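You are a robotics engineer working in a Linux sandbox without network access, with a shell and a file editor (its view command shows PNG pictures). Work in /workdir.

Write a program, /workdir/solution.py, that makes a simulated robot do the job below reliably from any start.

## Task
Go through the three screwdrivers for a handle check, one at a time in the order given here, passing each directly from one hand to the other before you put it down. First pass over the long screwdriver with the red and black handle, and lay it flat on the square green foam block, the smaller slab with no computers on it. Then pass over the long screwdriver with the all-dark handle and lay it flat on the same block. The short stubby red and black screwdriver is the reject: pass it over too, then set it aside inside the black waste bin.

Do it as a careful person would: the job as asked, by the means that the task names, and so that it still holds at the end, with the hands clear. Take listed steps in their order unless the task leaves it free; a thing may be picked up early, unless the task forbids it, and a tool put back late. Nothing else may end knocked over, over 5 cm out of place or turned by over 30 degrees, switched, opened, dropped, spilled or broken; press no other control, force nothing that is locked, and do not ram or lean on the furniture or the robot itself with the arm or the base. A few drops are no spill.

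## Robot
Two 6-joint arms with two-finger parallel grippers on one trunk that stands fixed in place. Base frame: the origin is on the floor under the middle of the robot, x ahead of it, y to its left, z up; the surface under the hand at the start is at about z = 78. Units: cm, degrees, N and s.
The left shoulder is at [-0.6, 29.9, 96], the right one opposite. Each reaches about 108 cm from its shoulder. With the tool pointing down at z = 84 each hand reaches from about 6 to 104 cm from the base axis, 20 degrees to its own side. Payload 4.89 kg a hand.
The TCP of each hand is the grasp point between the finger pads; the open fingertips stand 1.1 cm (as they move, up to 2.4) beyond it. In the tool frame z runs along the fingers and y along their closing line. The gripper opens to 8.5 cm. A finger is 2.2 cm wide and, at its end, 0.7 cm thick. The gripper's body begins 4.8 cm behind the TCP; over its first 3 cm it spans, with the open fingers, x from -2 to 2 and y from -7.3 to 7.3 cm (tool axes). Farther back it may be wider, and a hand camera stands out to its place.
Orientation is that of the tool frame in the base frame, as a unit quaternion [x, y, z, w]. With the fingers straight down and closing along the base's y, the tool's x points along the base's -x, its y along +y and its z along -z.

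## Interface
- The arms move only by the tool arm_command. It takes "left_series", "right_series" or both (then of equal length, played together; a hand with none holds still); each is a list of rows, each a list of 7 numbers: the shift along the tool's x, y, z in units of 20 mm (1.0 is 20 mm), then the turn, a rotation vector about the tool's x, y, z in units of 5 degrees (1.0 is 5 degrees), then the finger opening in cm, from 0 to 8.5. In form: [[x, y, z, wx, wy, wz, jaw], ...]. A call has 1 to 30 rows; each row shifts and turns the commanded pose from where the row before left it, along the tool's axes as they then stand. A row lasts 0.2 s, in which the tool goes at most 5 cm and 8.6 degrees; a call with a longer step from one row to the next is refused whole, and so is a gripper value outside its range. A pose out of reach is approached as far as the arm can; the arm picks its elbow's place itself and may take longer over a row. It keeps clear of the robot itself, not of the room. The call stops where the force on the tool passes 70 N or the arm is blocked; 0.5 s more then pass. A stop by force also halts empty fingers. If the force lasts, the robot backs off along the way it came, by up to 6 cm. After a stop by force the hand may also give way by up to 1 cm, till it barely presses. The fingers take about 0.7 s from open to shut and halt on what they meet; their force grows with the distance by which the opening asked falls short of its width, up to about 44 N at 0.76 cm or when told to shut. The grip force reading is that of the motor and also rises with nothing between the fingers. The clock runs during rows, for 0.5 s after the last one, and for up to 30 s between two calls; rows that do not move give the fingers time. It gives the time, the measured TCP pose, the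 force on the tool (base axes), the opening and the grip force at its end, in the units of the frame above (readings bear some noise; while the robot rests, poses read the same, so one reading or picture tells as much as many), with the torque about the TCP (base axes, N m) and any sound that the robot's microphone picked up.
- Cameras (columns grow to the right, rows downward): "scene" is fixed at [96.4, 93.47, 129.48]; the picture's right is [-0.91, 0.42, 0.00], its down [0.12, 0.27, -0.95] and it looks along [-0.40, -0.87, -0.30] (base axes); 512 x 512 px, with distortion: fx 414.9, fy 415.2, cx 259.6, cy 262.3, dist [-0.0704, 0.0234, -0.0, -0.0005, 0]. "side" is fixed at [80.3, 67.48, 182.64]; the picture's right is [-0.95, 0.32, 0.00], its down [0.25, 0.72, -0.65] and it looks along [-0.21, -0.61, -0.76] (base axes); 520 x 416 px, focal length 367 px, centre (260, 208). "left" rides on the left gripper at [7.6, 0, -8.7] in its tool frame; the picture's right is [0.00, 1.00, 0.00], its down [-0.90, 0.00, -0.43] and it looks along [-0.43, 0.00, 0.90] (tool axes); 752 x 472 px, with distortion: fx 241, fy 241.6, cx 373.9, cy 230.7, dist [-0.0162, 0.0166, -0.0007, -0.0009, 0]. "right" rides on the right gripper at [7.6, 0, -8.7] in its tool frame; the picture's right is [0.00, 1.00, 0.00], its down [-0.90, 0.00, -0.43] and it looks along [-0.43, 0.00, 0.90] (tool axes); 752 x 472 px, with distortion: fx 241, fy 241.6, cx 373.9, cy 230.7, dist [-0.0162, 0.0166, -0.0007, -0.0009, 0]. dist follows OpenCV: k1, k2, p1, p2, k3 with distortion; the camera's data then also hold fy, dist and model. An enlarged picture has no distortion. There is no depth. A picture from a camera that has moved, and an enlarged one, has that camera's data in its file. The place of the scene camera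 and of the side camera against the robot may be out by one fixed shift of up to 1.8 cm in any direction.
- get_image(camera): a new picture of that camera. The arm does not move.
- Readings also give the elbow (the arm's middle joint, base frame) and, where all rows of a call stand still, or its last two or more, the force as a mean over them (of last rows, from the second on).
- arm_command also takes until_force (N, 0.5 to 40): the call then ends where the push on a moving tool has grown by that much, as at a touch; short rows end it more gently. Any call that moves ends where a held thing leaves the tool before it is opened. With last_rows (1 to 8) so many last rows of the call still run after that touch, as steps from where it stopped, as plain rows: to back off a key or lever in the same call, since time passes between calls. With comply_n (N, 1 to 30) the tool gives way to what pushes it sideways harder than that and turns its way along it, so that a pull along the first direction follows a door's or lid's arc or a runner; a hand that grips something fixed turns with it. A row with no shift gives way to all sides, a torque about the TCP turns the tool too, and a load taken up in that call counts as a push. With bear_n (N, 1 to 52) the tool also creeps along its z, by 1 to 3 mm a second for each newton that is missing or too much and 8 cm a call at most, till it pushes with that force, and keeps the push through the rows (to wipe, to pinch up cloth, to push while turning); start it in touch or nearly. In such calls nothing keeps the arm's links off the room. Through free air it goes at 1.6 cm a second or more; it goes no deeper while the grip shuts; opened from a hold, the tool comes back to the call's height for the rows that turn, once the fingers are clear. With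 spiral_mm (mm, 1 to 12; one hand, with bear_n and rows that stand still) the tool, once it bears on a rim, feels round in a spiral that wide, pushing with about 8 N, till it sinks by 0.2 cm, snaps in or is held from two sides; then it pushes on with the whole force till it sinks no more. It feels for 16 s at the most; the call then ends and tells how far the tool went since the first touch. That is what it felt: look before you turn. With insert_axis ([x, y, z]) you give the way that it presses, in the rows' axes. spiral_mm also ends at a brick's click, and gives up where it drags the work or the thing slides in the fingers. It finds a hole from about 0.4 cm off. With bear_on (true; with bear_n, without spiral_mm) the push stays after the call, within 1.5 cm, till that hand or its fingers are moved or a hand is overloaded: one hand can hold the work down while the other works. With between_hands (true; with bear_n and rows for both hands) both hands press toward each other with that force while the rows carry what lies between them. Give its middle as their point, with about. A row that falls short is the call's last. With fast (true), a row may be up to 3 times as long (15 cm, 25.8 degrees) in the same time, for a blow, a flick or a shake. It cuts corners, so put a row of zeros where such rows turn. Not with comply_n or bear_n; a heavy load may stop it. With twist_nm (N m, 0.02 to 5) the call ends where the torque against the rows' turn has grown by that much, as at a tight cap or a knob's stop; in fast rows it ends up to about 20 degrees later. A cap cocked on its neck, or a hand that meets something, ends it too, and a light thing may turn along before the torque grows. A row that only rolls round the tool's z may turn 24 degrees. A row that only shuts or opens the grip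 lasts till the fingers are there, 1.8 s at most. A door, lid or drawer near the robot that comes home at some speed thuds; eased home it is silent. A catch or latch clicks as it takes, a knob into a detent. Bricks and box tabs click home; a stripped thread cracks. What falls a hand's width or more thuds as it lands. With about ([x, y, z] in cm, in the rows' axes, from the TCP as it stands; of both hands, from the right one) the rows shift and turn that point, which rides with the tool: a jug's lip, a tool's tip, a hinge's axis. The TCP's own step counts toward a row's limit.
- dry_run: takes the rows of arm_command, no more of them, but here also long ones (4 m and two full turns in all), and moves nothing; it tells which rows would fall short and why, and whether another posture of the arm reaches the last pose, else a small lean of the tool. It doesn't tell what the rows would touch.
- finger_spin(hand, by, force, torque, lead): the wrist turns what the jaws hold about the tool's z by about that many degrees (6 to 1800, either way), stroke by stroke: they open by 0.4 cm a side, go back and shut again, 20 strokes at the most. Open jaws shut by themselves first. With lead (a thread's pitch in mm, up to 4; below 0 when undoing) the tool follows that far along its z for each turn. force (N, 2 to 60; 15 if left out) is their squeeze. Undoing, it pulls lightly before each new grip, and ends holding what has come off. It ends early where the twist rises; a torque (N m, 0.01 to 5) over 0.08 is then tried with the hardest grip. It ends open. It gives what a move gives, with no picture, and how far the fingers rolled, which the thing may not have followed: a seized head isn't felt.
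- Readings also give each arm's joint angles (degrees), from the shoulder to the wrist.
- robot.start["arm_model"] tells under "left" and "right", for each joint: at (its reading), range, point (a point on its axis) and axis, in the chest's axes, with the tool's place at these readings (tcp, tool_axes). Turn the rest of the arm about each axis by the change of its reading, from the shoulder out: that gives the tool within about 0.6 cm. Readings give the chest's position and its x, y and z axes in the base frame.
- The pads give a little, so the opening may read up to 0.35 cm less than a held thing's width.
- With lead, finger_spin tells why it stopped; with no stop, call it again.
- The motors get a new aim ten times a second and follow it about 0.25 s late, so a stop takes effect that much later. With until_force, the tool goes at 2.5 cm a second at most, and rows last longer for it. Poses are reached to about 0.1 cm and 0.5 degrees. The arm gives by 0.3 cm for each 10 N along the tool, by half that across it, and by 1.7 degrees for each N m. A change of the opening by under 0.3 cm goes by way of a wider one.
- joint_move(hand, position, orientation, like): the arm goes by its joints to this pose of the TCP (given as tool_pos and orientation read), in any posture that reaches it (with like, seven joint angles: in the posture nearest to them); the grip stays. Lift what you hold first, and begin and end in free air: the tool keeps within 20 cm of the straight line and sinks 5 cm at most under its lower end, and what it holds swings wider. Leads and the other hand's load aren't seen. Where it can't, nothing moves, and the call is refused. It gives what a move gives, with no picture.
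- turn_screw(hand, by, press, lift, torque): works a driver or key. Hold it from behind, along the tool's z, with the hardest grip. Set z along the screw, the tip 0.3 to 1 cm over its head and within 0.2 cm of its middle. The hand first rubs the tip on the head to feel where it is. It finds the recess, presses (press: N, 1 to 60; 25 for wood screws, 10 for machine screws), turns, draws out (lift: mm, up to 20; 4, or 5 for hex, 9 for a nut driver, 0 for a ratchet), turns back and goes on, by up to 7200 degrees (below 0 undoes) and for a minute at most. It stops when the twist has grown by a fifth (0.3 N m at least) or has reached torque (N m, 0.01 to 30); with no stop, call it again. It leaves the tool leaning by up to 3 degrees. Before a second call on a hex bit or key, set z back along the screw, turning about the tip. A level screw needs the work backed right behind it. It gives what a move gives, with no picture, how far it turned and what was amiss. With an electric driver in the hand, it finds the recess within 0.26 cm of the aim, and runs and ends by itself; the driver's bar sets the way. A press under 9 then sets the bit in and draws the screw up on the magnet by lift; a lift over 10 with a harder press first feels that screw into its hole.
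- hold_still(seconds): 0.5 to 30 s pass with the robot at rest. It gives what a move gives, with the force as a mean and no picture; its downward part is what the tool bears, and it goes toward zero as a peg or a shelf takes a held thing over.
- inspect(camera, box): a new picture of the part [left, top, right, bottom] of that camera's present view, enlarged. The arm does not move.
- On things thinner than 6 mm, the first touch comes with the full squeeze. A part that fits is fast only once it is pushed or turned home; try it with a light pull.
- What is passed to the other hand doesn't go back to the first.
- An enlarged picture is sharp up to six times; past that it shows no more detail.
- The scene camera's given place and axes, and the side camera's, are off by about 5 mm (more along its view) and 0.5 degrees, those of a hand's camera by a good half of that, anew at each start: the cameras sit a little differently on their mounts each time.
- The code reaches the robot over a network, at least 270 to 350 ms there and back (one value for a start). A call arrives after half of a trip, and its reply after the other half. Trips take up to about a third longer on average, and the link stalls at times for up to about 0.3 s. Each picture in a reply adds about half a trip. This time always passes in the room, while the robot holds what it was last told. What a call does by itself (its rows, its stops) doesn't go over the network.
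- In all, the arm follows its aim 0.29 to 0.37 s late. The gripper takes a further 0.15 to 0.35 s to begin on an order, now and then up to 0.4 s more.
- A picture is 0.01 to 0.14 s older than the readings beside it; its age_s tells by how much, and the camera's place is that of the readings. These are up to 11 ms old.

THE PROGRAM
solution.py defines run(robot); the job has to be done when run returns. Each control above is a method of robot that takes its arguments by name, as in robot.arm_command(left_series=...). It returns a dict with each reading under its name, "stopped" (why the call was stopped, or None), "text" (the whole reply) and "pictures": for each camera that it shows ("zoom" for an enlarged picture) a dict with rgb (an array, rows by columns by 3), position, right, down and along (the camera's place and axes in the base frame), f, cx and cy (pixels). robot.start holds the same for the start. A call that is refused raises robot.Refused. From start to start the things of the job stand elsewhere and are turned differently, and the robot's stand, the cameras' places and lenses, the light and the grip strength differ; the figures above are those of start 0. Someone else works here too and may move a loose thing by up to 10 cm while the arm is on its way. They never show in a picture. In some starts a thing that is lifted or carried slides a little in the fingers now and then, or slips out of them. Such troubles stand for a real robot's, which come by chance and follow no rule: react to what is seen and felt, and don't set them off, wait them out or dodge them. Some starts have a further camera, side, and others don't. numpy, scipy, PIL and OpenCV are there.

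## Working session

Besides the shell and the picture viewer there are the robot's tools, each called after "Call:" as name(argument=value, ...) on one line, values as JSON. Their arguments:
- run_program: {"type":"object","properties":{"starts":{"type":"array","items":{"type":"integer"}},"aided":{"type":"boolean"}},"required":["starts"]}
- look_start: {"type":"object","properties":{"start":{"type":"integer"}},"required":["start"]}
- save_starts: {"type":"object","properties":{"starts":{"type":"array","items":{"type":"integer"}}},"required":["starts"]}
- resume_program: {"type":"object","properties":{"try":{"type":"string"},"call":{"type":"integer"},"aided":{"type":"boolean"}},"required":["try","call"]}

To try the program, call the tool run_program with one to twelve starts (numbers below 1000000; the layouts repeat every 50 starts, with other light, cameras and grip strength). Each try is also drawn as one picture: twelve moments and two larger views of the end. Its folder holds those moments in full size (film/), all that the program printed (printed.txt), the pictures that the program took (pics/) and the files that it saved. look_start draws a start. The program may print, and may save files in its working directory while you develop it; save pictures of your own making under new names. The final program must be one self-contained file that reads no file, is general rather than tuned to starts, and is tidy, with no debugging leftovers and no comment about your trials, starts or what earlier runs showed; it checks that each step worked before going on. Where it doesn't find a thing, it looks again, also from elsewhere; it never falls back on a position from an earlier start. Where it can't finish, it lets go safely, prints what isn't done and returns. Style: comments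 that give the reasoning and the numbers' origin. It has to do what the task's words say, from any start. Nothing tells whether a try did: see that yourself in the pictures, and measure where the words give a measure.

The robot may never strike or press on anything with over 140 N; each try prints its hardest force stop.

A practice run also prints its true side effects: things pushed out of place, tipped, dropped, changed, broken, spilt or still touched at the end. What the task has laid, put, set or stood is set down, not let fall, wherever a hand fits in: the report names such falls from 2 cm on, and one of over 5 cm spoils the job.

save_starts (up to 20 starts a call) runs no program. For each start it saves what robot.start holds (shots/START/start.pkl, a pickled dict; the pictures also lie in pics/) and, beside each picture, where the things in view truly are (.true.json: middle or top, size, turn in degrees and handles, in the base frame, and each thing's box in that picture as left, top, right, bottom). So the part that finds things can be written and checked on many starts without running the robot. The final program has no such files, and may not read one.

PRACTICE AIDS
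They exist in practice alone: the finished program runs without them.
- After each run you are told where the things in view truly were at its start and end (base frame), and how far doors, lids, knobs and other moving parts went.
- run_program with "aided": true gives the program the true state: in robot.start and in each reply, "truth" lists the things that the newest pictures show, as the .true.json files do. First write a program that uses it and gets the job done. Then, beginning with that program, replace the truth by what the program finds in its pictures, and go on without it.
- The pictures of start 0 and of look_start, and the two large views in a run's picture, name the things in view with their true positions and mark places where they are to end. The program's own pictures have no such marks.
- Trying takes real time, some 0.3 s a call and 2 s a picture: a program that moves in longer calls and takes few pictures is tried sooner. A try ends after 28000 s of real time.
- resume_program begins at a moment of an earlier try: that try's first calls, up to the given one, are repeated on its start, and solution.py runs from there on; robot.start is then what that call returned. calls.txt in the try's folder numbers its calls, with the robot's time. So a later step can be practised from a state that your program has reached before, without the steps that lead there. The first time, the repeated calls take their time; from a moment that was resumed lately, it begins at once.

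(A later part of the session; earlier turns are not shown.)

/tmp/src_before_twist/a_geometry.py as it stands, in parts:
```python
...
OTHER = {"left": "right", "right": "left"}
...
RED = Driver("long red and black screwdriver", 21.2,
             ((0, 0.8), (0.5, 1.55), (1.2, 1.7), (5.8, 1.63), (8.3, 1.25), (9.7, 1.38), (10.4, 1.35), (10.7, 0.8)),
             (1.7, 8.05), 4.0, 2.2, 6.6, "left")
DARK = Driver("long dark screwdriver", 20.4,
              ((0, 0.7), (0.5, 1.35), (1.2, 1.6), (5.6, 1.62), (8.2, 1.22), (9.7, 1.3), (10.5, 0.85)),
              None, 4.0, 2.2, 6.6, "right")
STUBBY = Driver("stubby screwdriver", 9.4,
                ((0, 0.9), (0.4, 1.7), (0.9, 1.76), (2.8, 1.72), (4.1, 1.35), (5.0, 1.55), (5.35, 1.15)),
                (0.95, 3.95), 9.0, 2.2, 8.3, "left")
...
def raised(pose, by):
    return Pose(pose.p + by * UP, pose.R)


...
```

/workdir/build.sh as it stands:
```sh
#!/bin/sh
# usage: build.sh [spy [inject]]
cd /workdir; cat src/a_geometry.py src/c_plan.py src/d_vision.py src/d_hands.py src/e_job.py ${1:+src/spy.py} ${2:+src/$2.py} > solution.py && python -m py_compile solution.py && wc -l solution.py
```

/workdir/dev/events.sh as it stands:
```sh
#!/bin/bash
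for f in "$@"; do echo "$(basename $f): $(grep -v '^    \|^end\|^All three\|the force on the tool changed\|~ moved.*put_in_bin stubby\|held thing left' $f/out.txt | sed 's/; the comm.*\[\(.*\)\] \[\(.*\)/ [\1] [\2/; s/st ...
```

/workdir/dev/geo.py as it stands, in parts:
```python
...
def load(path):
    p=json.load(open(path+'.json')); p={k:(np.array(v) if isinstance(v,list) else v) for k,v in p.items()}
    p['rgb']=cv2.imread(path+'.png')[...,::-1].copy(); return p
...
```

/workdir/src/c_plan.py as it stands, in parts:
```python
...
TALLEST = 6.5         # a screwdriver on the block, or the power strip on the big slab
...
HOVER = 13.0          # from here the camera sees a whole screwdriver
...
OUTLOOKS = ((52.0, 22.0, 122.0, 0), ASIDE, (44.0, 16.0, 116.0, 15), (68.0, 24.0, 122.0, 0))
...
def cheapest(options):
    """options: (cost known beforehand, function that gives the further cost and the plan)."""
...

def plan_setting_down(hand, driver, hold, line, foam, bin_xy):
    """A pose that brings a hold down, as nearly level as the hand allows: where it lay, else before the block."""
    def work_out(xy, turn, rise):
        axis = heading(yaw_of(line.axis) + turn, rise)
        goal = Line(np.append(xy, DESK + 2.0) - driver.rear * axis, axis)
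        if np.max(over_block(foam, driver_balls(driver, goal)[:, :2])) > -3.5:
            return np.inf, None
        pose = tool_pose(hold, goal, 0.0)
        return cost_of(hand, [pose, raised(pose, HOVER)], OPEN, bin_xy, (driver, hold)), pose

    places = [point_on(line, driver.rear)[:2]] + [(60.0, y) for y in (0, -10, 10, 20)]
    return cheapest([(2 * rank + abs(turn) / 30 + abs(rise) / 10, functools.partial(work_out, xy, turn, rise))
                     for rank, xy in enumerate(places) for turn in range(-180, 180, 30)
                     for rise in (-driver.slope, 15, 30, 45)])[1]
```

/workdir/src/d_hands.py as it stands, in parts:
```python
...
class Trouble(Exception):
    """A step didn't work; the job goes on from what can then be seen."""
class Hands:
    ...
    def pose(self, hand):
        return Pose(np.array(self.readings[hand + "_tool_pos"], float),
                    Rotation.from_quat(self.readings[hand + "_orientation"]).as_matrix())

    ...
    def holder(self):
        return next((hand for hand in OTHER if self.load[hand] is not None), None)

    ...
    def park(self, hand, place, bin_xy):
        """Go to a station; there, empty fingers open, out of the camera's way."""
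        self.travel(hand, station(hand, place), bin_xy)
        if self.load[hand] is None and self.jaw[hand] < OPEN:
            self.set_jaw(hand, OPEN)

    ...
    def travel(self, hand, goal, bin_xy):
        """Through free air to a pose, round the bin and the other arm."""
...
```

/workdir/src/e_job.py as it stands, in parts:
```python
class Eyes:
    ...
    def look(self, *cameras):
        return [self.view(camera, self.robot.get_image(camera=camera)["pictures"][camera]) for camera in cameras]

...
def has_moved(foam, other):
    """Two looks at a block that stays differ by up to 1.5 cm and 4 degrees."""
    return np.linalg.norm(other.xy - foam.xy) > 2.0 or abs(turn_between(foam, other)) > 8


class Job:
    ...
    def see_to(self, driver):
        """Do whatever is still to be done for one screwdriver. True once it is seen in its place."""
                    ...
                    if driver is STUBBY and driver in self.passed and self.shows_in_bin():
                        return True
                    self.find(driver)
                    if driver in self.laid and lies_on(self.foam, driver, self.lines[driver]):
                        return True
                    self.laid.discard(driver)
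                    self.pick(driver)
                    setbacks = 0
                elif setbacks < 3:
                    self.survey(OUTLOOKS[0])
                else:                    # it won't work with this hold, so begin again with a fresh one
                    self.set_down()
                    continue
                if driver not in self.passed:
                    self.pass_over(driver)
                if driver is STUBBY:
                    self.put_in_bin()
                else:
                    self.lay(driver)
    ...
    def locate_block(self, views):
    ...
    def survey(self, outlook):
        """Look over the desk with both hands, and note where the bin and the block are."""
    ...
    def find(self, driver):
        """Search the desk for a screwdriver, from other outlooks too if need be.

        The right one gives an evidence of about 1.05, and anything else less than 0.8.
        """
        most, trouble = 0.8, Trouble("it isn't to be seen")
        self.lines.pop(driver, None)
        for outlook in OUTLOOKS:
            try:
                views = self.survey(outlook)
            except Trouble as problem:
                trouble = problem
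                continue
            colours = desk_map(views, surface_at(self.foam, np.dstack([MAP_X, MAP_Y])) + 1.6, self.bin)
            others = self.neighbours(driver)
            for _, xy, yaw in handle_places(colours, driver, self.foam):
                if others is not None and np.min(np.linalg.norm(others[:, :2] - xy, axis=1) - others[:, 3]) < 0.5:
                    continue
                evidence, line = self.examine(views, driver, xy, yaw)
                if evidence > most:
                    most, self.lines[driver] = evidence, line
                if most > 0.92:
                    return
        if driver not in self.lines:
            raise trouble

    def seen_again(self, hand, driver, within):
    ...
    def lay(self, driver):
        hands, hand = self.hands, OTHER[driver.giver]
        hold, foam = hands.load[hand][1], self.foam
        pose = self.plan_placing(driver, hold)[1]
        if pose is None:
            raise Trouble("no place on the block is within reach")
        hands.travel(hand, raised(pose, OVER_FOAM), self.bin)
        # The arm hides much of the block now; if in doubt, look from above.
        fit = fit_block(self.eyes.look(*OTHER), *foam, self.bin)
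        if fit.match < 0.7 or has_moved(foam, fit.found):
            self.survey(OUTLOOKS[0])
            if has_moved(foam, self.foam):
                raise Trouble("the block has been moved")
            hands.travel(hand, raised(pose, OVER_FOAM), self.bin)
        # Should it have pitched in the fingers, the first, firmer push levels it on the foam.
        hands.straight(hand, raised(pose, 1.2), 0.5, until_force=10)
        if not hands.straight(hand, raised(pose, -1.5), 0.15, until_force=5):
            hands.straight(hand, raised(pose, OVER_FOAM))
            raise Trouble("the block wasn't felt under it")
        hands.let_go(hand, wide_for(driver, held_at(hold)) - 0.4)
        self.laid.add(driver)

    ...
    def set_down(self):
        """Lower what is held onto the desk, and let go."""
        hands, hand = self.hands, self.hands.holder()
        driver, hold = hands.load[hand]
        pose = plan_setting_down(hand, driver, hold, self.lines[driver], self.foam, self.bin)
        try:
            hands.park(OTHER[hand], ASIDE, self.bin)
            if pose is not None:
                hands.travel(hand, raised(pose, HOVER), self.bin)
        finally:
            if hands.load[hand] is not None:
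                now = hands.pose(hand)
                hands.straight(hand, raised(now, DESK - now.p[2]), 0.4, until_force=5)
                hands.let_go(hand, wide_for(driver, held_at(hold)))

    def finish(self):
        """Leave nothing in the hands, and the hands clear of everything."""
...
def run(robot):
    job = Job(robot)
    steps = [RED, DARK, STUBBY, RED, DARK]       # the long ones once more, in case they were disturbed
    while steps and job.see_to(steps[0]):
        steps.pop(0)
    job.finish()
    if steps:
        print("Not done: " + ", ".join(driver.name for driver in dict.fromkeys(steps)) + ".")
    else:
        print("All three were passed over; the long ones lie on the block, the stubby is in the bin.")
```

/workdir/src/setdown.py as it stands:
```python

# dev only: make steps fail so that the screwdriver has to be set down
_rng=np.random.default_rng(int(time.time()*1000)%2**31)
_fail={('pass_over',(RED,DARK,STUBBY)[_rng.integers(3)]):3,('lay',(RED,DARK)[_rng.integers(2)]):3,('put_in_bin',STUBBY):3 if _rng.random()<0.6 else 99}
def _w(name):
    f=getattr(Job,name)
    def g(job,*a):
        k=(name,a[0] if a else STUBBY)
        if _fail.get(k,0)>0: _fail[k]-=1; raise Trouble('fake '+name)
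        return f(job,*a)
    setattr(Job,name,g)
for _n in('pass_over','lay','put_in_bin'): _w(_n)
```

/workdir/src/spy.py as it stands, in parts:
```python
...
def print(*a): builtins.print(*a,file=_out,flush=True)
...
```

```bash
cd /workdir; dev/events.sh runs/018_start* | sed 's/STUBBY: fake put_in_bin|/fb|/g; s/: fake pass_over|/ fp|/g; s/: fake lay|/ fl|/g'; for s in 119 124; do echo == $s; grep -v '^    bin\|^    foam' runs/018_start$s/out.txt | sed -n '/stubby/,$p' | cut -c1-170 | head -60; done
```

```text
018_start119: RED fp|RED fp|RED fp|DARK fl|DARK fl|DARK fl|fb|fb|fb| ~185 stubby [47.3, -4.9, 79.0] 38.0 154|fb|STUBBY: slip right hand|STUBBY: it isn't to be seen|STUBBY: it isn't to be seen|STUBBY: it isn't to be seen|STUBBY: it isn't to be seen|STUBBY: it isn't to be seen|STUBBY: it isn't to be seen|Not done: STUBBY, RED, DARK.|
018_start120: RED fp|RED fp|RED fp|DARK fl|DARK fl|DARK fl| ~125 cross [64.1, -12.7, 79.5] -75.0 0|doubt 126 pick cross|DARK: it isn't where it was seen|fb|fb|fb| ~197 stubby [47.6, -8.3, 78.9] 66.0 166|
018_start121: RED fl|RED fl|RED fl|STUBBY fp|STUBBY fp|STUBBY fp|fb|fb|fb|fb|fb|fb|Not done: STUBBY, RED, DARK.|
018_start122: RED fp|RED fp|RED fp|RED fl|RED fl|RED fl|fb|fb|fb| ~187 stubby [48.0, -14.8, 79.0] 43.0 154|
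018_start123: RED fl|RED fl|RED fl| ~40 flat [51.4, 27.9, 79.5] -15.0 0| ~82 cross [56.4, -40.9, 79.5] 89.0 0|doubt 83 pick cross|DARK: it isn't where it was seen|DARK fp|DARK fp|DARK fp|doubt 136 pick cross|fb|fb|fb| ~208 stubby [45.3, -27.6, 79.3] -100.0 114|fb|fb|fb|fb|fb|fb|Not done: STUBBY, RED, DARK.|
018_start124: RED fl|RED fl|RED fl|RED: no clear way for the right arm|RED: slip right hand|hole -10.0 tilt 0|DARK fp|DARK fp|DARK fp|DARK: slip right hand|hole 8.0 tilt 22|fb|fb|fb|STUBBY: slip right hand|STUBBY: the foam block isn't to be seen|STUBBY: the foam block isn't to be seen|STUBBY: the foam block isn't to be seen|STUBBY: the foam block isn't to be seen|STUBBY: the foam block isn't to be seen|STUBBY: the foam block isn't to be seen|STUBBY: the foam block isn't to be seen|STUBBY: the foam block isn't to be seen|Not done: STUBBY, RED, DARK.|
== 119
    cand 148 stubby e1.05 0.82 0.74 sh 0.5 0.15 [ 0.  -0.8  0.  -0.7  0. ]
    fit 152 pick stubby/seen_again m0.77 c0.92 [ 0.3 -0.4 -0.  -0.6  0. ]
    took 158 left 3.61 s 2.2 axis [0.99 0.   0.16]
    held 164 pass_over stubby/check_hold m0.80 fit [  0.2  -0.1   0.1 -12.1  -1.8] plan [  0.1   0.1   0.2 -11.5  -1.1]
    took 168 right 0.59 s 8.2 axis [-0.57  0.   -0.82]
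    letgo 169 left [52.6  10.37 92.1 ]
    held 173 pass_over stubby/check_hold m0.76 fit [ 0.2 -0.7  0.3 -5.2  1.3] plan [  0.2  -1.    0.3 -10.5   2.5]
stubby screwdriver: fake put_in_bin
stubby screwdriver: fake put_in_bin
stubby screwdriver: fake put_in_bin
   ! 183 487.5 set_down stopped in row 15 (right hand): the force on the tool changed by as mu 8.51 0.59 [45.86, 44.13, 120.08] [50.66, -3.47, 82.19]
   ~ moved 185 set_down stubby [47.4, -6.2, 80.4] 51.0 -> [47.3, -4.9, 79.0] 38.0 154
    letgo 185 right [50.64 -3.48 82.2 ]
    cand 195 stubby e1.01 0.79 0.7 sh 0.58 0.21 [-0.3 -0.9  0.3 -2.7 -3.6]
    fit 199 pick stubby/seen_again m0.80 c0.89 [-0.2 -0.5  0.3 -3.3 -3.6]
    took 205 right 3.63 s 1.4 axis [-0.71  0.    0.71]
stubby screwdriver: fake put_in_bin
   ! 208 614.4 survey stopped in row 15 (right hand): the held thing left the tool; the comm 8.51 0.0 [52.11, 22.04, 121.93] [52.16, -21.96, 121.99]
stubby screwdriver: it slipped out of the right hand
    cand 216 stubby e0.42 0.26 0.33 sh 0.07 0.18 [-59.6 121.8  -0.2 -81.2   0. ]
    cand 221 stubby e0.55 0.62 0.7 sh 0.17 0.17 [  14.7   63.8   -0.3 -173.5    0.4]
    cand 226 stubby e0.54 0.37 0.4 sh 0.35 0.1 [   0.3   16.3   -0.2 -132.7    4.7]
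    cand 227 stubby e0.44 0.39 0.37 sh 0.11 0.15 [ -77.6  121.5   -0.1 -155.4    0.2]
    cand 232 stubby e0.38 0.41 0.37 sh 0.09 0.15 [  13.8   64.8    0.  -142.5    8. ]
stubby screwdriver: it isn't to be seen
    cand 239 stubby e0.41 0.25 0.32 sh 0.08 0.17 [-59.7 121.7  -0.2 -85.1   0. ]
    cand 244 stubby e0.59 0.62 0.68 sh 0.17 0.16 [  14.8   63.8   -0.3 -176.4    0.3]
    cand 249 stubby e0.54 0.4 0.37 sh 0.09 0.34 [   0.6   16.5   -0.2 -131.     4.5]
    cand 250 stubby e0.47 0.4 0.39 sh 0.1 0.18 [ -77.7  121.5   -0.1 -153.2    0. ]
    cand 255 stubby e0.39 0.4 0.36 sh 0.08 0.17 [14.4 65.8 -0.  50.6  6. ]
stubby screwdriver: it isn't to be seen
    cand 262 stubby e0.40 0.25 0.32 sh 0.08 0.17 [-59.6 121.8  -0.2 -82.3   0. ]
    cand 267 stubby e0.57 0.62 0.72 sh 0.17 0.18 [  14.8   63.7   -0.3 -171.5    0.5]
    cand 272 stubby e0.55 0.37 0.39 sh 0.36 0.08 [   0.    16.2   -0.2 -133.1    4.8]
    cand 273 stubby e0.47 0.4 0.38 sh 0.11 0.17 [ -77.5  121.4   -0.1 -152.9    0. ]
    cand 278 stubby e0.47 0.41 0.38 sh 0.09 0.19 [14.5 66.2 -0.1 60.3  6.3]
stubby screwdriver: it isn't to be seen
    cand 285 stubby e0.52 0.3 0.28 sh 0.59 0.36 [ -21.5  149.7   -0.4 -177.7    4.7]
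    cand 290 stubby e0.56 0.63 0.71 sh 0.16 0.17 [  14.7   63.8   -0.3 -173.4    0.4]
    cand 295 stubby e0.53 0.39 0.36 sh 0.09 0.34 [   1.2   16.7   -0.2 -130.1    4.3]
    cand 296 stubby e0.45 0.39 0.37 sh 0.13 0.16 [-76.1 121.5   0.    4.5   0.6]
    cand 301 stubby e0.39 0.4 0.37 sh 0.08 0.16 [14.5 65.8  0.  50.   6.1]
stubby screwdriver: it isn't to be seen
    cand 308 stubby e0.52 0.29 0.27 sh 0.58 0.35 [ -21.5  149.7   -0.4 -175.4    5. ]
    cand 313 stubby e0.56 0.63 0.71 sh 0.17 0.18 [  14.8   63.8   -0.3 -174.2    0.4]
    cand 318 stubby e0.36 0.31 0.35 sh 0.14 0.25 [-3.5 36.3  0.  71.7  1.8]
    cand 319 stubby e0.55 0.37 0.39 sh 0.36 0.09 [   0.4   16.3   -0.2 -132.9    4.7]
    cand 324 stubby e0.39 0.41 0.37 sh 0.1 0.17 [14.4 65.8 -0.  49.9  6.1]
stubby screwdriver: it isn't to be seen
    cand 331 stubby e0.52 0.29 0.27 sh 0.59 0.35 [ -21.4  149.7   -0.4 -176.1    4.9]
    cand 340 stubby e0.54 0.37 0.39 sh 0.36 0.09 [   0.7   16.5   -0.2 -131.9    4.6]
    cand 341 stubby e0.33 0.35 0.31 sh 0.2 0.15 [-4.2 36.2  0.1 72.5  0.8]
    cand 346 stubby e0.39 0.41 0.37 sh 0.09 0.16 [14.4 65.8  0.  50.1  6. ]
stubby screwdriver: it isn't to be seen
Not done: stubby screwdriver, long red and black screwdriver, long dark screwdriver.
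end 996.1 {'flat': ([66.0, 22.0, 82.0], 165.0, 0), 'foam': ([67.4, 18.8, 79.2], 89.0, 0), 'cross': ([65.0, 14.8, 82.0], 169.0, 0), 'stubby': ([60.7, -81.5, 1.6], -25.0, 0
== 124
    cand 166 stubby e1.06 0.73 0.84 sh 0.11 0.6 [-0.   0.  -0.  -0.3  0. ]
    fit 170 pick stubby/seen_again m0.84 c0.93 [ 0.3 -0.  -0.1 -2.   0. ]
    took 175 left 3.57 s 2.2 axis [0.99 0.   0.16]
    held 181 pass_over stubby/check_hold m0.78 fit [  0.2   0.1   0.3 -12.   -4.2] plan [ 0.2  0.2  0.3 -9.  -0.4]
    took 185 right 0.61 s 8.2 axis [-0.57  0.   -0.82]
    letgo 186 left [52.6  10.4  92.03]
    held 190 pass_over stubby/check_hold m0.76 fit [  0.1  -0.9   0.1 -10.4   0.2] plan [ 0.2 -0.6  0.1 -8.2 -0.2]
stubby screwdriver: fake put_in_bin
stubby screwdriver: fake put_in_bin
stubby screwdriver: fake put_in_bin
   ! 198 522.9 set_down stopped in row 10 (right hand): the held thing left the tool; the comm 8.5 0.01 [45.69, 43.96, 120.29] [55.18, -15.09, 105.41]
stubby screwdriver: it slipped out of the right hand
    cand 207 stubby e0.33 0.24 0.22 sh 0.19 0.11 [-51.6  50.3  78.2 -67.5  -0.7]
    cand 212 stubby e0.40 0.16 0.3 sh 0.32 0.2 [ 30.5  -9.4  78.5 -39.7   6.2]
    cand 213 stubby e0.50 0.32 0.37 sh 0.0 0.25 [-69.6  24.8  78.5  20.5   0.7]
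    cand 214 stubby e0.43 0.2 0.35 sh 0.36 0.16 [ -25.6   78.1   78.  -134.    -0.6]
    cand 223 stubby e0.36 0.37 0.54 sh 0.13 0.1 [  26.    -1.7   77.9 -168.     1.4]
stubby screwdriver: the foam block isn't to be seen
    cand 230 stubby e0.34 0.24 0.23 sh 0.2 0.1 [-51.6  50.4  78.2 -68.9  -0.7]
    cand 235 stubby e0.38 0.37 0.35 sh 0.33 0.12 [ 30.8  -8.4  78.2 156.3   1.9]
    cand 236 stubby e0.43 0.32 0.36 sh 0.0 0.13 [-69.7  25.   78.5  30.   -0. ]
    cand 237 stubby e0.37 0.29 0.3 sh 0.06 0.14 [-35.4 -37.6  78.4   7.9  -0.6]
    cand 246 stubby e0.37 0.38 0.54 sh 0.12 0.1 [  26.    -1.7   77.9 -168.3    1.5]
stubby screwdriver: the foam block isn't to be seen
    cand 253 stubby e0.54 0.47 0.31 sh 0.14 0.48 [ -1.6  23.3  80.4 -96.9  10.4]
    cand 258 stubby e0.37 0.36 0.35 sh 0.32 0.2 [ 30.8  -8.4  78.2 156.8   1.9]
    cand 259 stubby e0.55 0.38 0.4 sh 0.0 0.3 [-69.5  24.8  78.5   6.7   2. ]
    cand 260 stubby e0.35 0.29 0.3 sh 0.07 0.12 [-35.2 -37.2  78.3   7.2  -0.6]
    cand 269 stubby e0.37 0.36 0.54 sh 0.14 0.11 [  26.    -1.7   77.9 -169.1    1.5]
stubby screwdriver: the foam block isn't to be seen
    cand 276 stubby e0.33 0.23 0.22 sh 0.19 0.09 [-51.6  50.4  78.2 -70.1  -0.6]
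    cand 281 stubby e0.35 0.38 0.37 sh 0.32 0.19 [ 30.8  -8.4  78.2 154.4   1.7]
    cand 282 stubby e0.51 0.38 0.38 sh 0.0 0.26 [-69.6  24.8  78.5  14.8   1.1]
    cand 283 stubby e0.42 0.3 0.32 sh 0.02 0.2 [-36.7 -37.4  78.5   0.1  -0.6]
    cand 292 stubby e0.36 0.37 0.53 sh 0.12 0.1 [  26.    -1.7   77.9 -167.8    1.4]
stubby screwdriver: the foam block isn't to be seen
    cand 299 stubby e0.33 0.23 0.22 sh 0.19 0.09 [-51.6  50.4  78.2 -68.7  -0.7]
    cand 304 stubby e0.37 0.36 0.36 sh 0.32 0.12 [ 30.8  -8.4  78.2 152.3   1.5]
    cand 305 stubby e0.42 0.32 0.37 sh 0.0 0.11 [-69.5  25.   78.4  35.6  -0.3]
    cand 306 stubby e0.37 0.29 0.31 sh 0.07 0.12 [-35.3 -37.7  78.3  10.8  -0.6]
    cand 315 stubby e0.35 0.35 0.52 sh 0.12 0.1 [  26.    -1.8   77.9 -168.1    1.4]
stubby screwdriver: the foam block isn't to be seen
    cand 322 stubby e0.52 0.44 0.27 sh 0.16 0.55 [  -1.4   23.4   80.4 -104.8    9.2]
    cand 323 stubby e0.37 0.27 0.26 sh 0.2 0.1 [-51.6  50.3  78.2 -68.1  -0.7]
    cand 328 stubby e0.38 0.38 0.37 sh 0.32 0.15 [ 30.8  -8.4  78.2 155.7   1.8]
    cand 329 stubby e0.51 0.32 0.38 sh 0.0 0.27 [-69.6  24.8  78.5  17.4   0.9]
    cand 330 stubby e0.43 0.19 0.35 sh 0.34 0.17 [ -25.4   77.8   78.  -130.5   -0.5]
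    cand 339 stubby e0.43 0.3 0.29 sh 0.25 0.17 [21.  14.2 78.2 92.   0.7]
stubby screwdriver: the foam block isn't to be seen
    cand 346 stubby e0.50 0.41 0.28 sh 0.19 0.52 [  -1.3   23.4   80.5 -108.4    8.6]
    cand 351 stubby e0.28 0.24 0.32 sh 0.22 0.14 [28.6 -5.9 78.4 85.3  1.3]
    cand 352 stubby e0.52 0.32 0.38 sh 0.0 0.28 [-69.6  24.7  78.5  12.8   1.3]
    cand 353 stubby e0.50 0.27 0.35 sh 0.56 0.17 [-24.7  79.8  78.3 131.    8.5]
    cand 362 stubby e0.44 0.31 0.3 sh 0.26 0.17 [20.8 14.2 78.2 92.8 -0.2]
stubby screwdriver: the foam block isn't to be seen
    cand 369 stubby e0.41 0.25 0.23 sh 0.33 0.16 [-51.4  50.4  78.2 -52.1  -0.6]
    cand 370 stubby e0.53 0.46 0.28 sh 0.13 0.53 [ -1.6  23.3  80.4 -98.7  10.1]
    cand 375 stubby e0.50 0.34 0.31 sh 0.32 0.19 [ 30.8  -8.5  78.  142.5   6.5]
    cand 376 stubby e0.49 0.32 0.37 sh 0.0 0.24 [-69.6  24.7  78.5  21.7   0.6]
    cand 377 stubby e0.38 0.3 0.32 sh 0.02 0.13 [-35.3 -37.7  78.3   9.2  -0.6]
```

```bash
cd /workdir; grep -h '^    block' runs/01[0-8]_*/out.txt | awk '{print substr($3,2)}' | sort -n | awk '{a[NR]=$1} END{print NR, a[1],a[2],a[3],a[4],a[5],a[6],a[8],a[12],a[int(NR/2)]}'; grep -l 'lay [a-z]*/survey' runs/01*/out.txt; grep -h '^    block' runs/01[0-8]_*/out.txt | sort -k3 | head -8; grep -B6 -A6 'no clear way' runs/018_start124/out.txt | cut -c1-170; grep -h 'the [a-z]* hand met\|didn.t\|no clear\|no room\|out of reach\|wasn.t felt' runs/01[0-5]_*/out.txt | sort | uniq -c
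```

```text
89 0.78 0.79 0.80 0.80 0.81 0.81 0.82 0.82 0.86
    block 129 m0.78 [ 0.26 -0.42] 1.0
    block 111 m0.79 [0.46 0.23] 0.7
    block 114 m0.80 [0.32 0.35] 1.7
    block 74 m0.80 [0.33 0.48] 0.4
    block 147 m0.81 [ 0.03 -0.1 ] 0.6
    block 73 m0.81 [-0.33 -0.08] 0.4
    block 94 m0.81 [0.47 0.28] 1.4
    block 73 m0.82 [ 0.27 -0.03] -1.0
    letgo 40 right [52.61 40.86 81.  ]
    bin 47 [ 0.06 -0.21]
    foam 47 find flat/survey [-0.41  0.05] 0.7
    cand 48 flat e1.07 0.85 0.72 sh 0.6 0.19 [-0.4 -0.2 -0.  -0.3  0. ]
    fit 52 pick flat/seen_again m0.88 c0.93 [-0.1  0.1 -0.  -0.5  0. ]
    took 58 right 3.34 s 5.6 axis [-0.85  0.   -0.53]
long red and black screwdriver: no clear way for the right arm
    bin 65 [-0.73  0.75]
    foam 65 survey [-0.5   0.11] 0.4
   ! 66 186.8 lay flat stopped in row 6 (right hand): the held thing left the tool; the comma 8.53 0.0 [52.07, 21.95, 121.9] [46.72, -24.44, 122.03]
long red and black screwdriver: it slipped out of the right hand
    bin 71 [ 0.08 -0.18]
    foam 71 find flat/survey [-0.42  0.06] 0.6
      1 cross screwdriver no clear way for the right arm
     13 long dark screwdriver: the left hand met something
      1 long red and black screwdriver: the left hand met something
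      1 stubby screwdriver: the right hand met something
```

```bash
cd /workdir; python - <<'EOF'
def sub(path, old, new):
    s=open(path).read(); assert s.count(old)==1,(path,old,s.count(old)); open(path,'w').write(s.replace(old,new))
P='src/c_plan.py'; J='src/e_job.py'
sub(J,'''                elif setbacks < 3:
                    self.survey(OUTLOOKS[0])
''','''                elif setbacks < 3:       # try again, with the empty hand coming from elsewhere
                    self.hands.park(OTHER[self.hands.holder()], OUTLOOKS[setbacks - 1], self.bin)
''')
sub(J,'''        most, trouble = 0.8, Trouble("it isn't to be seen")
''','''        most = 0.8
''')
sub(J,'''            except Trouble as problem:
                trouble = problem
                continue
''','''            except Trouble as trouble:
                print("%s; looking from elsewhere" % trouble)
                continue
''')
sub(J,'''            raise trouble
''','''            raise Trouble("it isn't to be seen")
''')
sub(J,'''        hold, foam = hands.load[hand][1], self.foam
''','''        start, hold, foam = hands.pose(hand), hands.load[hand][1], self.foam
''')
sub(J,'''        # The arm hides much of the block now; if in doubt, look from above.
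''','''        # The arm hides much of the block now; if in doubt, draw it back, still low, and look from above.
''')
sub(J,'''            self.survey(OUTLOOKS[0])
            if has_moved(foam, self.foam):''','''            hands.travel(hand, start, self.bin)
            hands.park(OTHER[hand], OUTLOOKS[0], self.bin)
            self.locate_block(self.eyes.look(OTHER[hand]))
            if has_moved(foam, self.foam):''')
sub(J,'''    steps = [RED, DARK, STUBBY, RED, DARK]       # the long ones once more, in case they were disturbed
    while steps and job.see_to(steps[0]):
        steps.pop(0)
    job.finish()
    if steps:
        print("Not done: " + ", ".join(driver.name for driver in dict.fromkeys(steps)) + ".")
''','''    # The order is part of the job, so it ends at the first screwdriver that can't be seen to.
    undone = list(itertools.dropwhile(job.see_to, (RED, DARK, STUBBY)))
    if not undone:                       # the long ones once more, in case they were disturbed meanwhile
        undone = list(itertools.dropwhile(job.see_to, (RED, DARK)))[:1]
    job.finish()
    if undone:
        print("Not done: " + ", ".join(driver.name for driver in undone) + ".")
''')
sub(P,'''def plan_setting_down(hand, driver, hold, line, foam, bin_xy):
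    """A pose that brings a hold down, as nearly level as the hand allows: where it lay, else before the block."""
''','''def plan_setting_down(hand, now, driver, hold, line, foam, bin_xy):
    """A pose near now that brings a hold down, as level as the hand allows: where it lay, or before the block."""
''')
sub(P,'''    return cheapest([(2 * rank + abs(turn) / 30 + abs(rise) / 10, functools.partial(work_out, xy, turn, rise))
                     for rank, xy in enumerate(places) for turn in range(-180, 180, 30)
                     for rise in (-driver.slope, 15, 30, 45)])[1]''','''    return cheapest([(np.linalg.norm(xy - now.p[:2]) / 8 + abs(turn) / 60 + abs(rise) / 10,
                      functools.partial(work_out, xy, turn, rise))
                     for xy in places for turn in range(-180, 180, 30) for rise in (-driver.slope, 15, 30, 45)])[1]''')
sub(P,"[(60.0, y) for y in (0, -10, 10, 20)]","[np.array([56.0, y]) for y in (-10, 0, 10, 20)]")
sub(J,"plan_setting_down(hand, driver, hold,","plan_setting_down(hand, hands.pose(hand), driver, hold,")
sub(J,"hands.travel(hand, raised(pose, HOVER), self.bin)","hands.travel(hand, raised(pose, TALLEST + 2.0), self.bin)")
sub(P,"[pose, raised(pose, HOVER)]","[pose, raised(pose, TALLEST + 2.0)]")
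EOF
cat >> src/setdown.py <<'EOF'
_fb=fit_block
def fit_block(views,*a):
    r=_fb(views,*a)
    import sys
    if any(sys._getframe(k).f_code.co_name=='lay' for k in(1,2)) and not any(sys._getframe(k).f_code.co_name=='locate_block' for k in(1,2,3,4)): return r._replace(match=0.5)
    return r
EOF
./build.sh spy setdown
```

```text
1632 solution.py
```

Call:
run_program(starts=[119,124,125,126,127,128,129,130], aided=true)

```text
start 119: the program ran to its end; ended at 776 s after 256 calls; force stops 0; side effects: flat screwdriver doesn't lie flat; picture: runs/019_start119/film.png
truly, at the start (base frame, cm): flat screwdriver middle [57.9, 41.7, 79.5], turned 161.0 degrees; foam block middle [67.4, 18.8, 79.2], turned 89.0 degrees; cross screwdriver middle [55.4, -27.6, 79.5], turned 152.0 degrees; stubby screwdriver middle [48.2, -7.2, 79.6], turned 15.0 degrees; waste bin middle [79.7, -22.1, 91.5], turned 179.0 degrees
truly, at the end (base frame, cm): flat screwdriver middle [64.8, 15.4, 81.2], turned 166.0 degrees; foam block middle [67.4, 18.8, 79.2], turned 89.0 degrees; cross screwdriver middle [69.3, 20.7, 82.0], turned -18.0 degrees; stubby screwdriver middle [55.1, 3.2, 79.0], turned 69.0 degrees; waste bin middle [79.7, -22.1, 91.5], turned 179.0 degrees; network cable middle [50.2, 19.7, 78.3]
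truly, parts that move: node 1 cooling fan turns from 0 (shut) to 360 (open) degrees: -0 at the start, -0 to -0 on the way, -0 at the end; yellow cable b-end plug latch turns from 0 (shut) to 4 (open) degrees: -0 at the start, -0 to 4 on the way, -0 at the end; yellow cable a-end plug latch turns from 0 (shut) to 4 (open) degrees: -0 at the start, -0 to -0 on the way, -0 at the end; node 1 power button slides from 0 (shut) to 1 (open) mm: -0 at the start, -0 to -0 on the way, -0 at the end

start 124: the program ran to its end; ended at 755 s after 240 calls; force stops 0; side effects: screwdriver doesn't lie flat; picture: runs/019_start124/film.png
truly, at the start (base frame, cm): flat screwdriver middle [59.4, 45.1, 79.5], turned -2.0 degrees; foam block middle [86.0, -2.4, 79.2], turned -6.0 degrees; cross screwdriver middle [62.5, -41.0, 79.5], turned -107.0 degrees; stubby screwdriver middle [54.1, -13.8, 79.6], turned 43.0 degrees; waste bin middle [84.6, -28.2, 91.5], turned -86.0 degrees
truly, at the end (base frame, cm): flat screwdriver middle [88.1, 0.5, 82.0], turned -17.0 degrees; foam block middle [86.1, -2.4, 79.2], turned -6.0 degrees; cross screwdriver middle [85.3, -6.2, 81.5], turned -21.0 degrees; stubby screwdriver middle [54.5, 2.5, 79.0], turned 94.0 degrees; waste bin middle [84.6, -28.2, 91.5], turned -86.0 degrees; network cable middle [50.7, 14.0, 78.3]
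truly, parts that move: grey cable a-end plug latch turns from 0 (shut) to 4 (open) degrees: -0 at the start, -0 to -0 on the way, -0 at the end; grey cable b-end plug latch turns from 0 (shut) to 4 (open) degrees: -0 at the start, -0 to -0 on the way, -0 at the end; yellow cable a-end plug latch turns from 0 (shut) to 4 (open) degrees: -0 at the start, -0 to -0 on the way, -0 at the end; yellow cable b-end plug latch turns from 0 (shut) to 4 (open) degrees: -0 at the start, -0 to -0 on the way, -0 at the end; charge level button slides from 0 (shut) to 1 (open) mm: -0 at the start, -0 to -0 on the way, -0 at the end; monitor power button slides from 0 (shut) to 2 (open) mm: -0 at the start, -0 to -0 on the way, -0 at the end

start 125: the program ran to its end; ended at 850 s after 278 calls; force stops 0; side effects: none; picture: runs/019_start125/film.png
truly, at the start (base frame, cm): flat screwdriver middle [58.3, 40.3, 79.5], turned -31.0 degrees; foam block middle [83.6, -3.3, 79.2], turned -18.0 degrees; cross screwdriver middle [56.8, -32.1, 79.5], turned -116.0 degrees; stubby screwdriver middle [46.9, -7.6, 79.6], turned 32.0 degrees; waste bin middle [83.1, -30.8, 91.5], turned 176.0 degrees
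truly, at the end (base frame, cm): flat screwdriver middle [85.0, -0.6, 81.7], turned -32.0 degrees; foam block middle [83.6, -3.3, 79.2], turned -18.0 degrees; cross screwdriver middle [79.4, -5.0, 82.0], turned 147.0 degrees; stubby screwdriver middle [78.5, -31.8, 79.3], turned -150.0 degrees; waste bin middle [83.1, -30.9, 91.5], turned 175.0 degrees; network cable middle [50.3, 19.6, 78.3]
truly, parts that move: grey cable a-end plug latch turns from 0 (shut) to 4 (open) degrees: -0 at the start, -0 to -0 on the way, -0 at the end; yellow cable a-end plug latch turns from 0 (shut) to 4 (open) degrees: -0 at the start, -0 to -0 on the way, -0 at the end; yellow cable b-end plug latch turns from 0 (shut) to 4 (open) degrees: -0 at the start, -0 to -0 on the way, -0 at the end; charge level button slides from 0 (shut) to 1 (open) mm: -0 at the start, -0 to -0 on the way, -0 at the end; monitor power button slides from 0 (shut) to 2 (open) mm: -0 at the start, -0 to -0 on the way, -0 at the end

start 126: the program ran to its end; ended at 743 s after 262 calls; force stops 0; side effects: none; picture: runs/019_start126/film.png
truly, at the start (base frame, cm): flat screwdriver middle [61.2, 19.6, 79.5], turned -86.0 degrees; foam block middle [81.3, -6.0, 79.2], turned 30.0 degrees; cross screwdriver middle [58.3, -41.9, 79.5], turned -132.0 degrees; stubby screwdriver middle [52.9, -15.7, 79.6], turned -162.0 degrees; waste bin middle [81.6, -43.5, 91.5], turned -98.0 degrees
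truly, at the end (base frame, cm): flat screwdriver middle [77.7, -8.4, 81.7], turned -77.0 degrees; foam block middle [81.3, -6.0, 79.2], turned 30.0 degrees; cross screwdriver middle [84.5, -6.1, 82.0], turned -73.0 degrees; stubby screwdriver middle [78.3, -43.5, 80.0], turned 22.0 degrees; waste bin middle [81.6, -43.5, 91.5], turned -98.0 degrees
truly, parts that move: node 1 cooling fan turns from 0 (shut) to 360 (open) degrees: -0 at the start, -0 to -0 on the way, -0 at the end; yellow cable a-end plug latch turns from 0 (shut) to 4 (open) degrees: -0 at the start, -0 to -0 on the way, -0 at the end; yellow cable b-end plug latch turns from 0 (shut) to 4 (open) degrees: -0 at the start, -0 to -0 on the way, -0 at the end; node 1 power button slides from 0 (shut) to 1 (open) mm: -0 at the start, -0 to -0 on the way, -0 at the end; charge level button slides from 0 (shut) to 1 (open) mm: -0 at the start, -0 to -0 on the way, -0 at the end; monitor power button slides from 0 (shut) to 2 (open) mm: -0 at the start, -0 to -0 on the way, -0 at the end

start 127: the program ran to its end; ended at 674 s after 224 calls; force stops 0; side effects: none; picture: runs/019_start127/film.png
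truly, at the start (base frame, cm): flat screwdriver middle [69.3, 25.5, 79.5], turned 88.0 degrees; foam block middle [74.9, -1.7, 79.2], turned 162.0 degrees; cross screwdriver middle [58.4, -33.5, 79.5], turned -26.0 degrees; stubby screwdriver middle [52.8, -19.8, 79.6], turned -156.0 degrees; waste bin middle [86.9, -38.8, 91.5], turned -40.0 degrees
truly, at the end (base frame, cm): flat screwdriver middle [78.3, -2.5, 82.0], turned 59.0 degrees; foam block middle [74.9, -1.7, 79.2], turned 162.0 degrees; cross screwdriver middle [72.7, 1.6, 82.0], turned 58.0 degrees; stubby screwdriver middle [83.0, -38.4, 79.3], turned 34.0 degrees; waste bin middle [86.9, -38.8, 91.5], turned -40.0 degrees
truly, parts that move: yellow cable a-end plug latch turns from 0 (shut) to 4 (open) degrees: -0 at the start, -0 to -0 on the way, -0 at the end; node 1 power button slides from 0 (shut) to 1 (open) mm: -0 at the start, -0 to -0 on the way, -0 at the end; yellow cable b-end plug latch turns from 0 (shut) to 4 (open) degrees: -0 at the start, -0 to -0 on the way, -0 at the end; charge level button slides from 0 (shut) to 1 (open) mm: -0 at the start, -0 to -0 on the way, -0 at the end; monitor power button slides from 0 (shut) to 2 (open) mm: -0 at the start, -0 to -0 on the way, -0 at the end

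start 128: the program ran to its end; ended at 753 s after 253 calls; force stops 0; side effects: none; picture: runs/019_start128/film.png
truly, at the start (base frame, cm): flat screwdriver middle [55.0, 43.0, 79.5], turned 132.0 degrees; foam block middle [75.6, 4.3, 79.2], turned 110.0 degrees; cross screwdriver middle [53.5, -30.9, 79.5], turned -111.0 degrees; stubby screwdriver middle [51.3, -8.4, 79.6], turned 158.0 degrees; waste bin middle [74.2, -33.3, 91.5], turned -177.0 degrees
truly, at the end (base frame, cm): flat screwdriver middle [75.5, 7.0, 82.0], turned 4.0 degrees; foam block middle [75.6, 4.4, 79.2], turned 109.0 degrees; cross screwdriver middle [73.9, 0.3, 82.0], turned -175.0 degrees; stubby screwdriver middle [70.6, -33.0, 79.8], turned 36.0 degrees; waste bin middle [74.2, -33.3, 91.5], turned -177.0 degrees; network cable middle [50.1, 19.4, 78.3]
truly, parts that move: yellow cable a-end plug latch turns from 0 (shut) to 4 (open) degrees: -0 at the start, -0 to -0 on the way, -0 at the end; node 1 cooling fan turns from 0 (shut) to 360 (open) degrees: -0 at the start, -0 to -0 on the way, -0 at the end; yellow cable b-end plug latch turns from 0 (shut) to 4 (open) degrees: -0 at the start, -0 to -0 on the way, -0 at the end; charge level button slides from 0 (shut) to 1 (open) mm: -0 at the start, -0 to -0 on the way, -0 at the end

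start 129: the program ran to its end; ended at 632 s after 208 calls; force stops 0; side effects: none; picture: runs/019_start129/film.png
truly, at the start (base frame, cm): flat screwdriver middle [57.9, 35.8, 79.5], turned -152.0 degrees; foam block middle [78.9, -7.0, 79.2], turned 158.0 degrees; cross screwdriver middle [58.2, -46.5, 79.5], turned -100.0 degrees; stubby screwdriver middle [50.2, -25.5, 79.6], turned 172.0 degrees; waste bin middle [81.2, -43.4, 91.5], turned -128.0 degrees
truly, at the end (base frame, cm): flat screwdriver middle [82.0, -8.0, 82.0], turned 58.0 degrees; foam block middle [78.9, -7.1, 79.2], turned 158.0 degrees; cross screwdriver middle [76.9, -4.9, 82.0], turned 55.0 degrees; stubby screwdriver middle [76.1, -43.7, 79.3], turned 40.0 degrees; waste bin middle [81.2, -43.4, 91.5], turned -128.0 degrees
truly, parts that move: node 1 cooling fan turns from 0 (shut) to 360 (open) degrees: -0 at the start, -0 to -0 on the way, -0 at the end; power strip switch turns from -11 (shut) to 11 (open) degrees: -11 at the start, -11 to -11 on the way, -11 at the end; grey cable a-end plug latch turns from 0 (shut) to 4 (open) degrees: -0 at the start, -0 to -0 on the way, -0 at the end; grey cable b-end plug latch turns from 0 (shut) to 4 (open) degrees: -0 at the start, -0 to -0 on the way, -0 at the end; node 1 power button slides from 0 (shut) to 1 (open) mm: -0 at the start, -0 to -0 on the way, -0 at the end; charge level button slides from 0 (shut) to 1 (open) mm: -0 at the start, -0 to -0 on the way, -0 at the end; yellow cable b-end plug latch turns from 0 (shut) to 4 (open) degrees: -0 at the start, -0 to -0 on the way, -0 at the end; yellow cable a-end plug latch turns from 0 (shut) to 4 (open) degrees: -0 at the start, -0 to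 -0 on the way, -0 at the end

start 130: the program ran to its end; ended at 676 s after 231 calls; force stops 0; side effects: none; picture: runs/019_start130/film.png
truly, at the start (base frame, cm): flat screwdriver middle [56.0, 34.9, 79.5], turned 74.0 degrees; foam block middle [66.9, -1.7, 79.2], turned -29.0 degrees; cross screwdriver middle [53.2, -26.5, 79.5], turned -17.0 degrees; stubby screwdriver middle [42.6, -10.8, 79.6], turned -71.0 degrees; waste bin middle [77.0, -30.0, 91.5], turned 90.0 degrees
truly, at the end (base frame, cm): flat screwdriver middle [63.7, -0.1, 82.0], turned -133.0 degrees; foam block middle [66.9, -1.7, 79.2], turned -29.0 degrees; cross screwdriver middle [70.3, -2.8, 82.0], turned 48.0 degrees; stubby screwdriver middle [72.8, -29.4, 79.7], turned 45.0 degrees; waste bin middle [77.0, -30.0, 91.5], turned 90.0 degrees; network cable middle [45.3, 14.6, 78.3]
truly, parts that move: yellow cable b-end plug latch turns from 0 (shut) to 4 (open) degrees: -0 at the start, -0 to -0 on the way, -0 at the end; yellow cable a-end plug latch turns from 0 (shut) to 4 (open) degrees: -0 at the start, -0 to -0 on the way, -0 at the end; charge level button slides from 0 (shut) to 1 (open) mm: -0 at the start, -0 to -0 on the way, -0 at the end; monitor power button slides from 0 (shut) to 2 (open) mm: -0 at the start, -0 to -0 on the way, -0 at the end
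```

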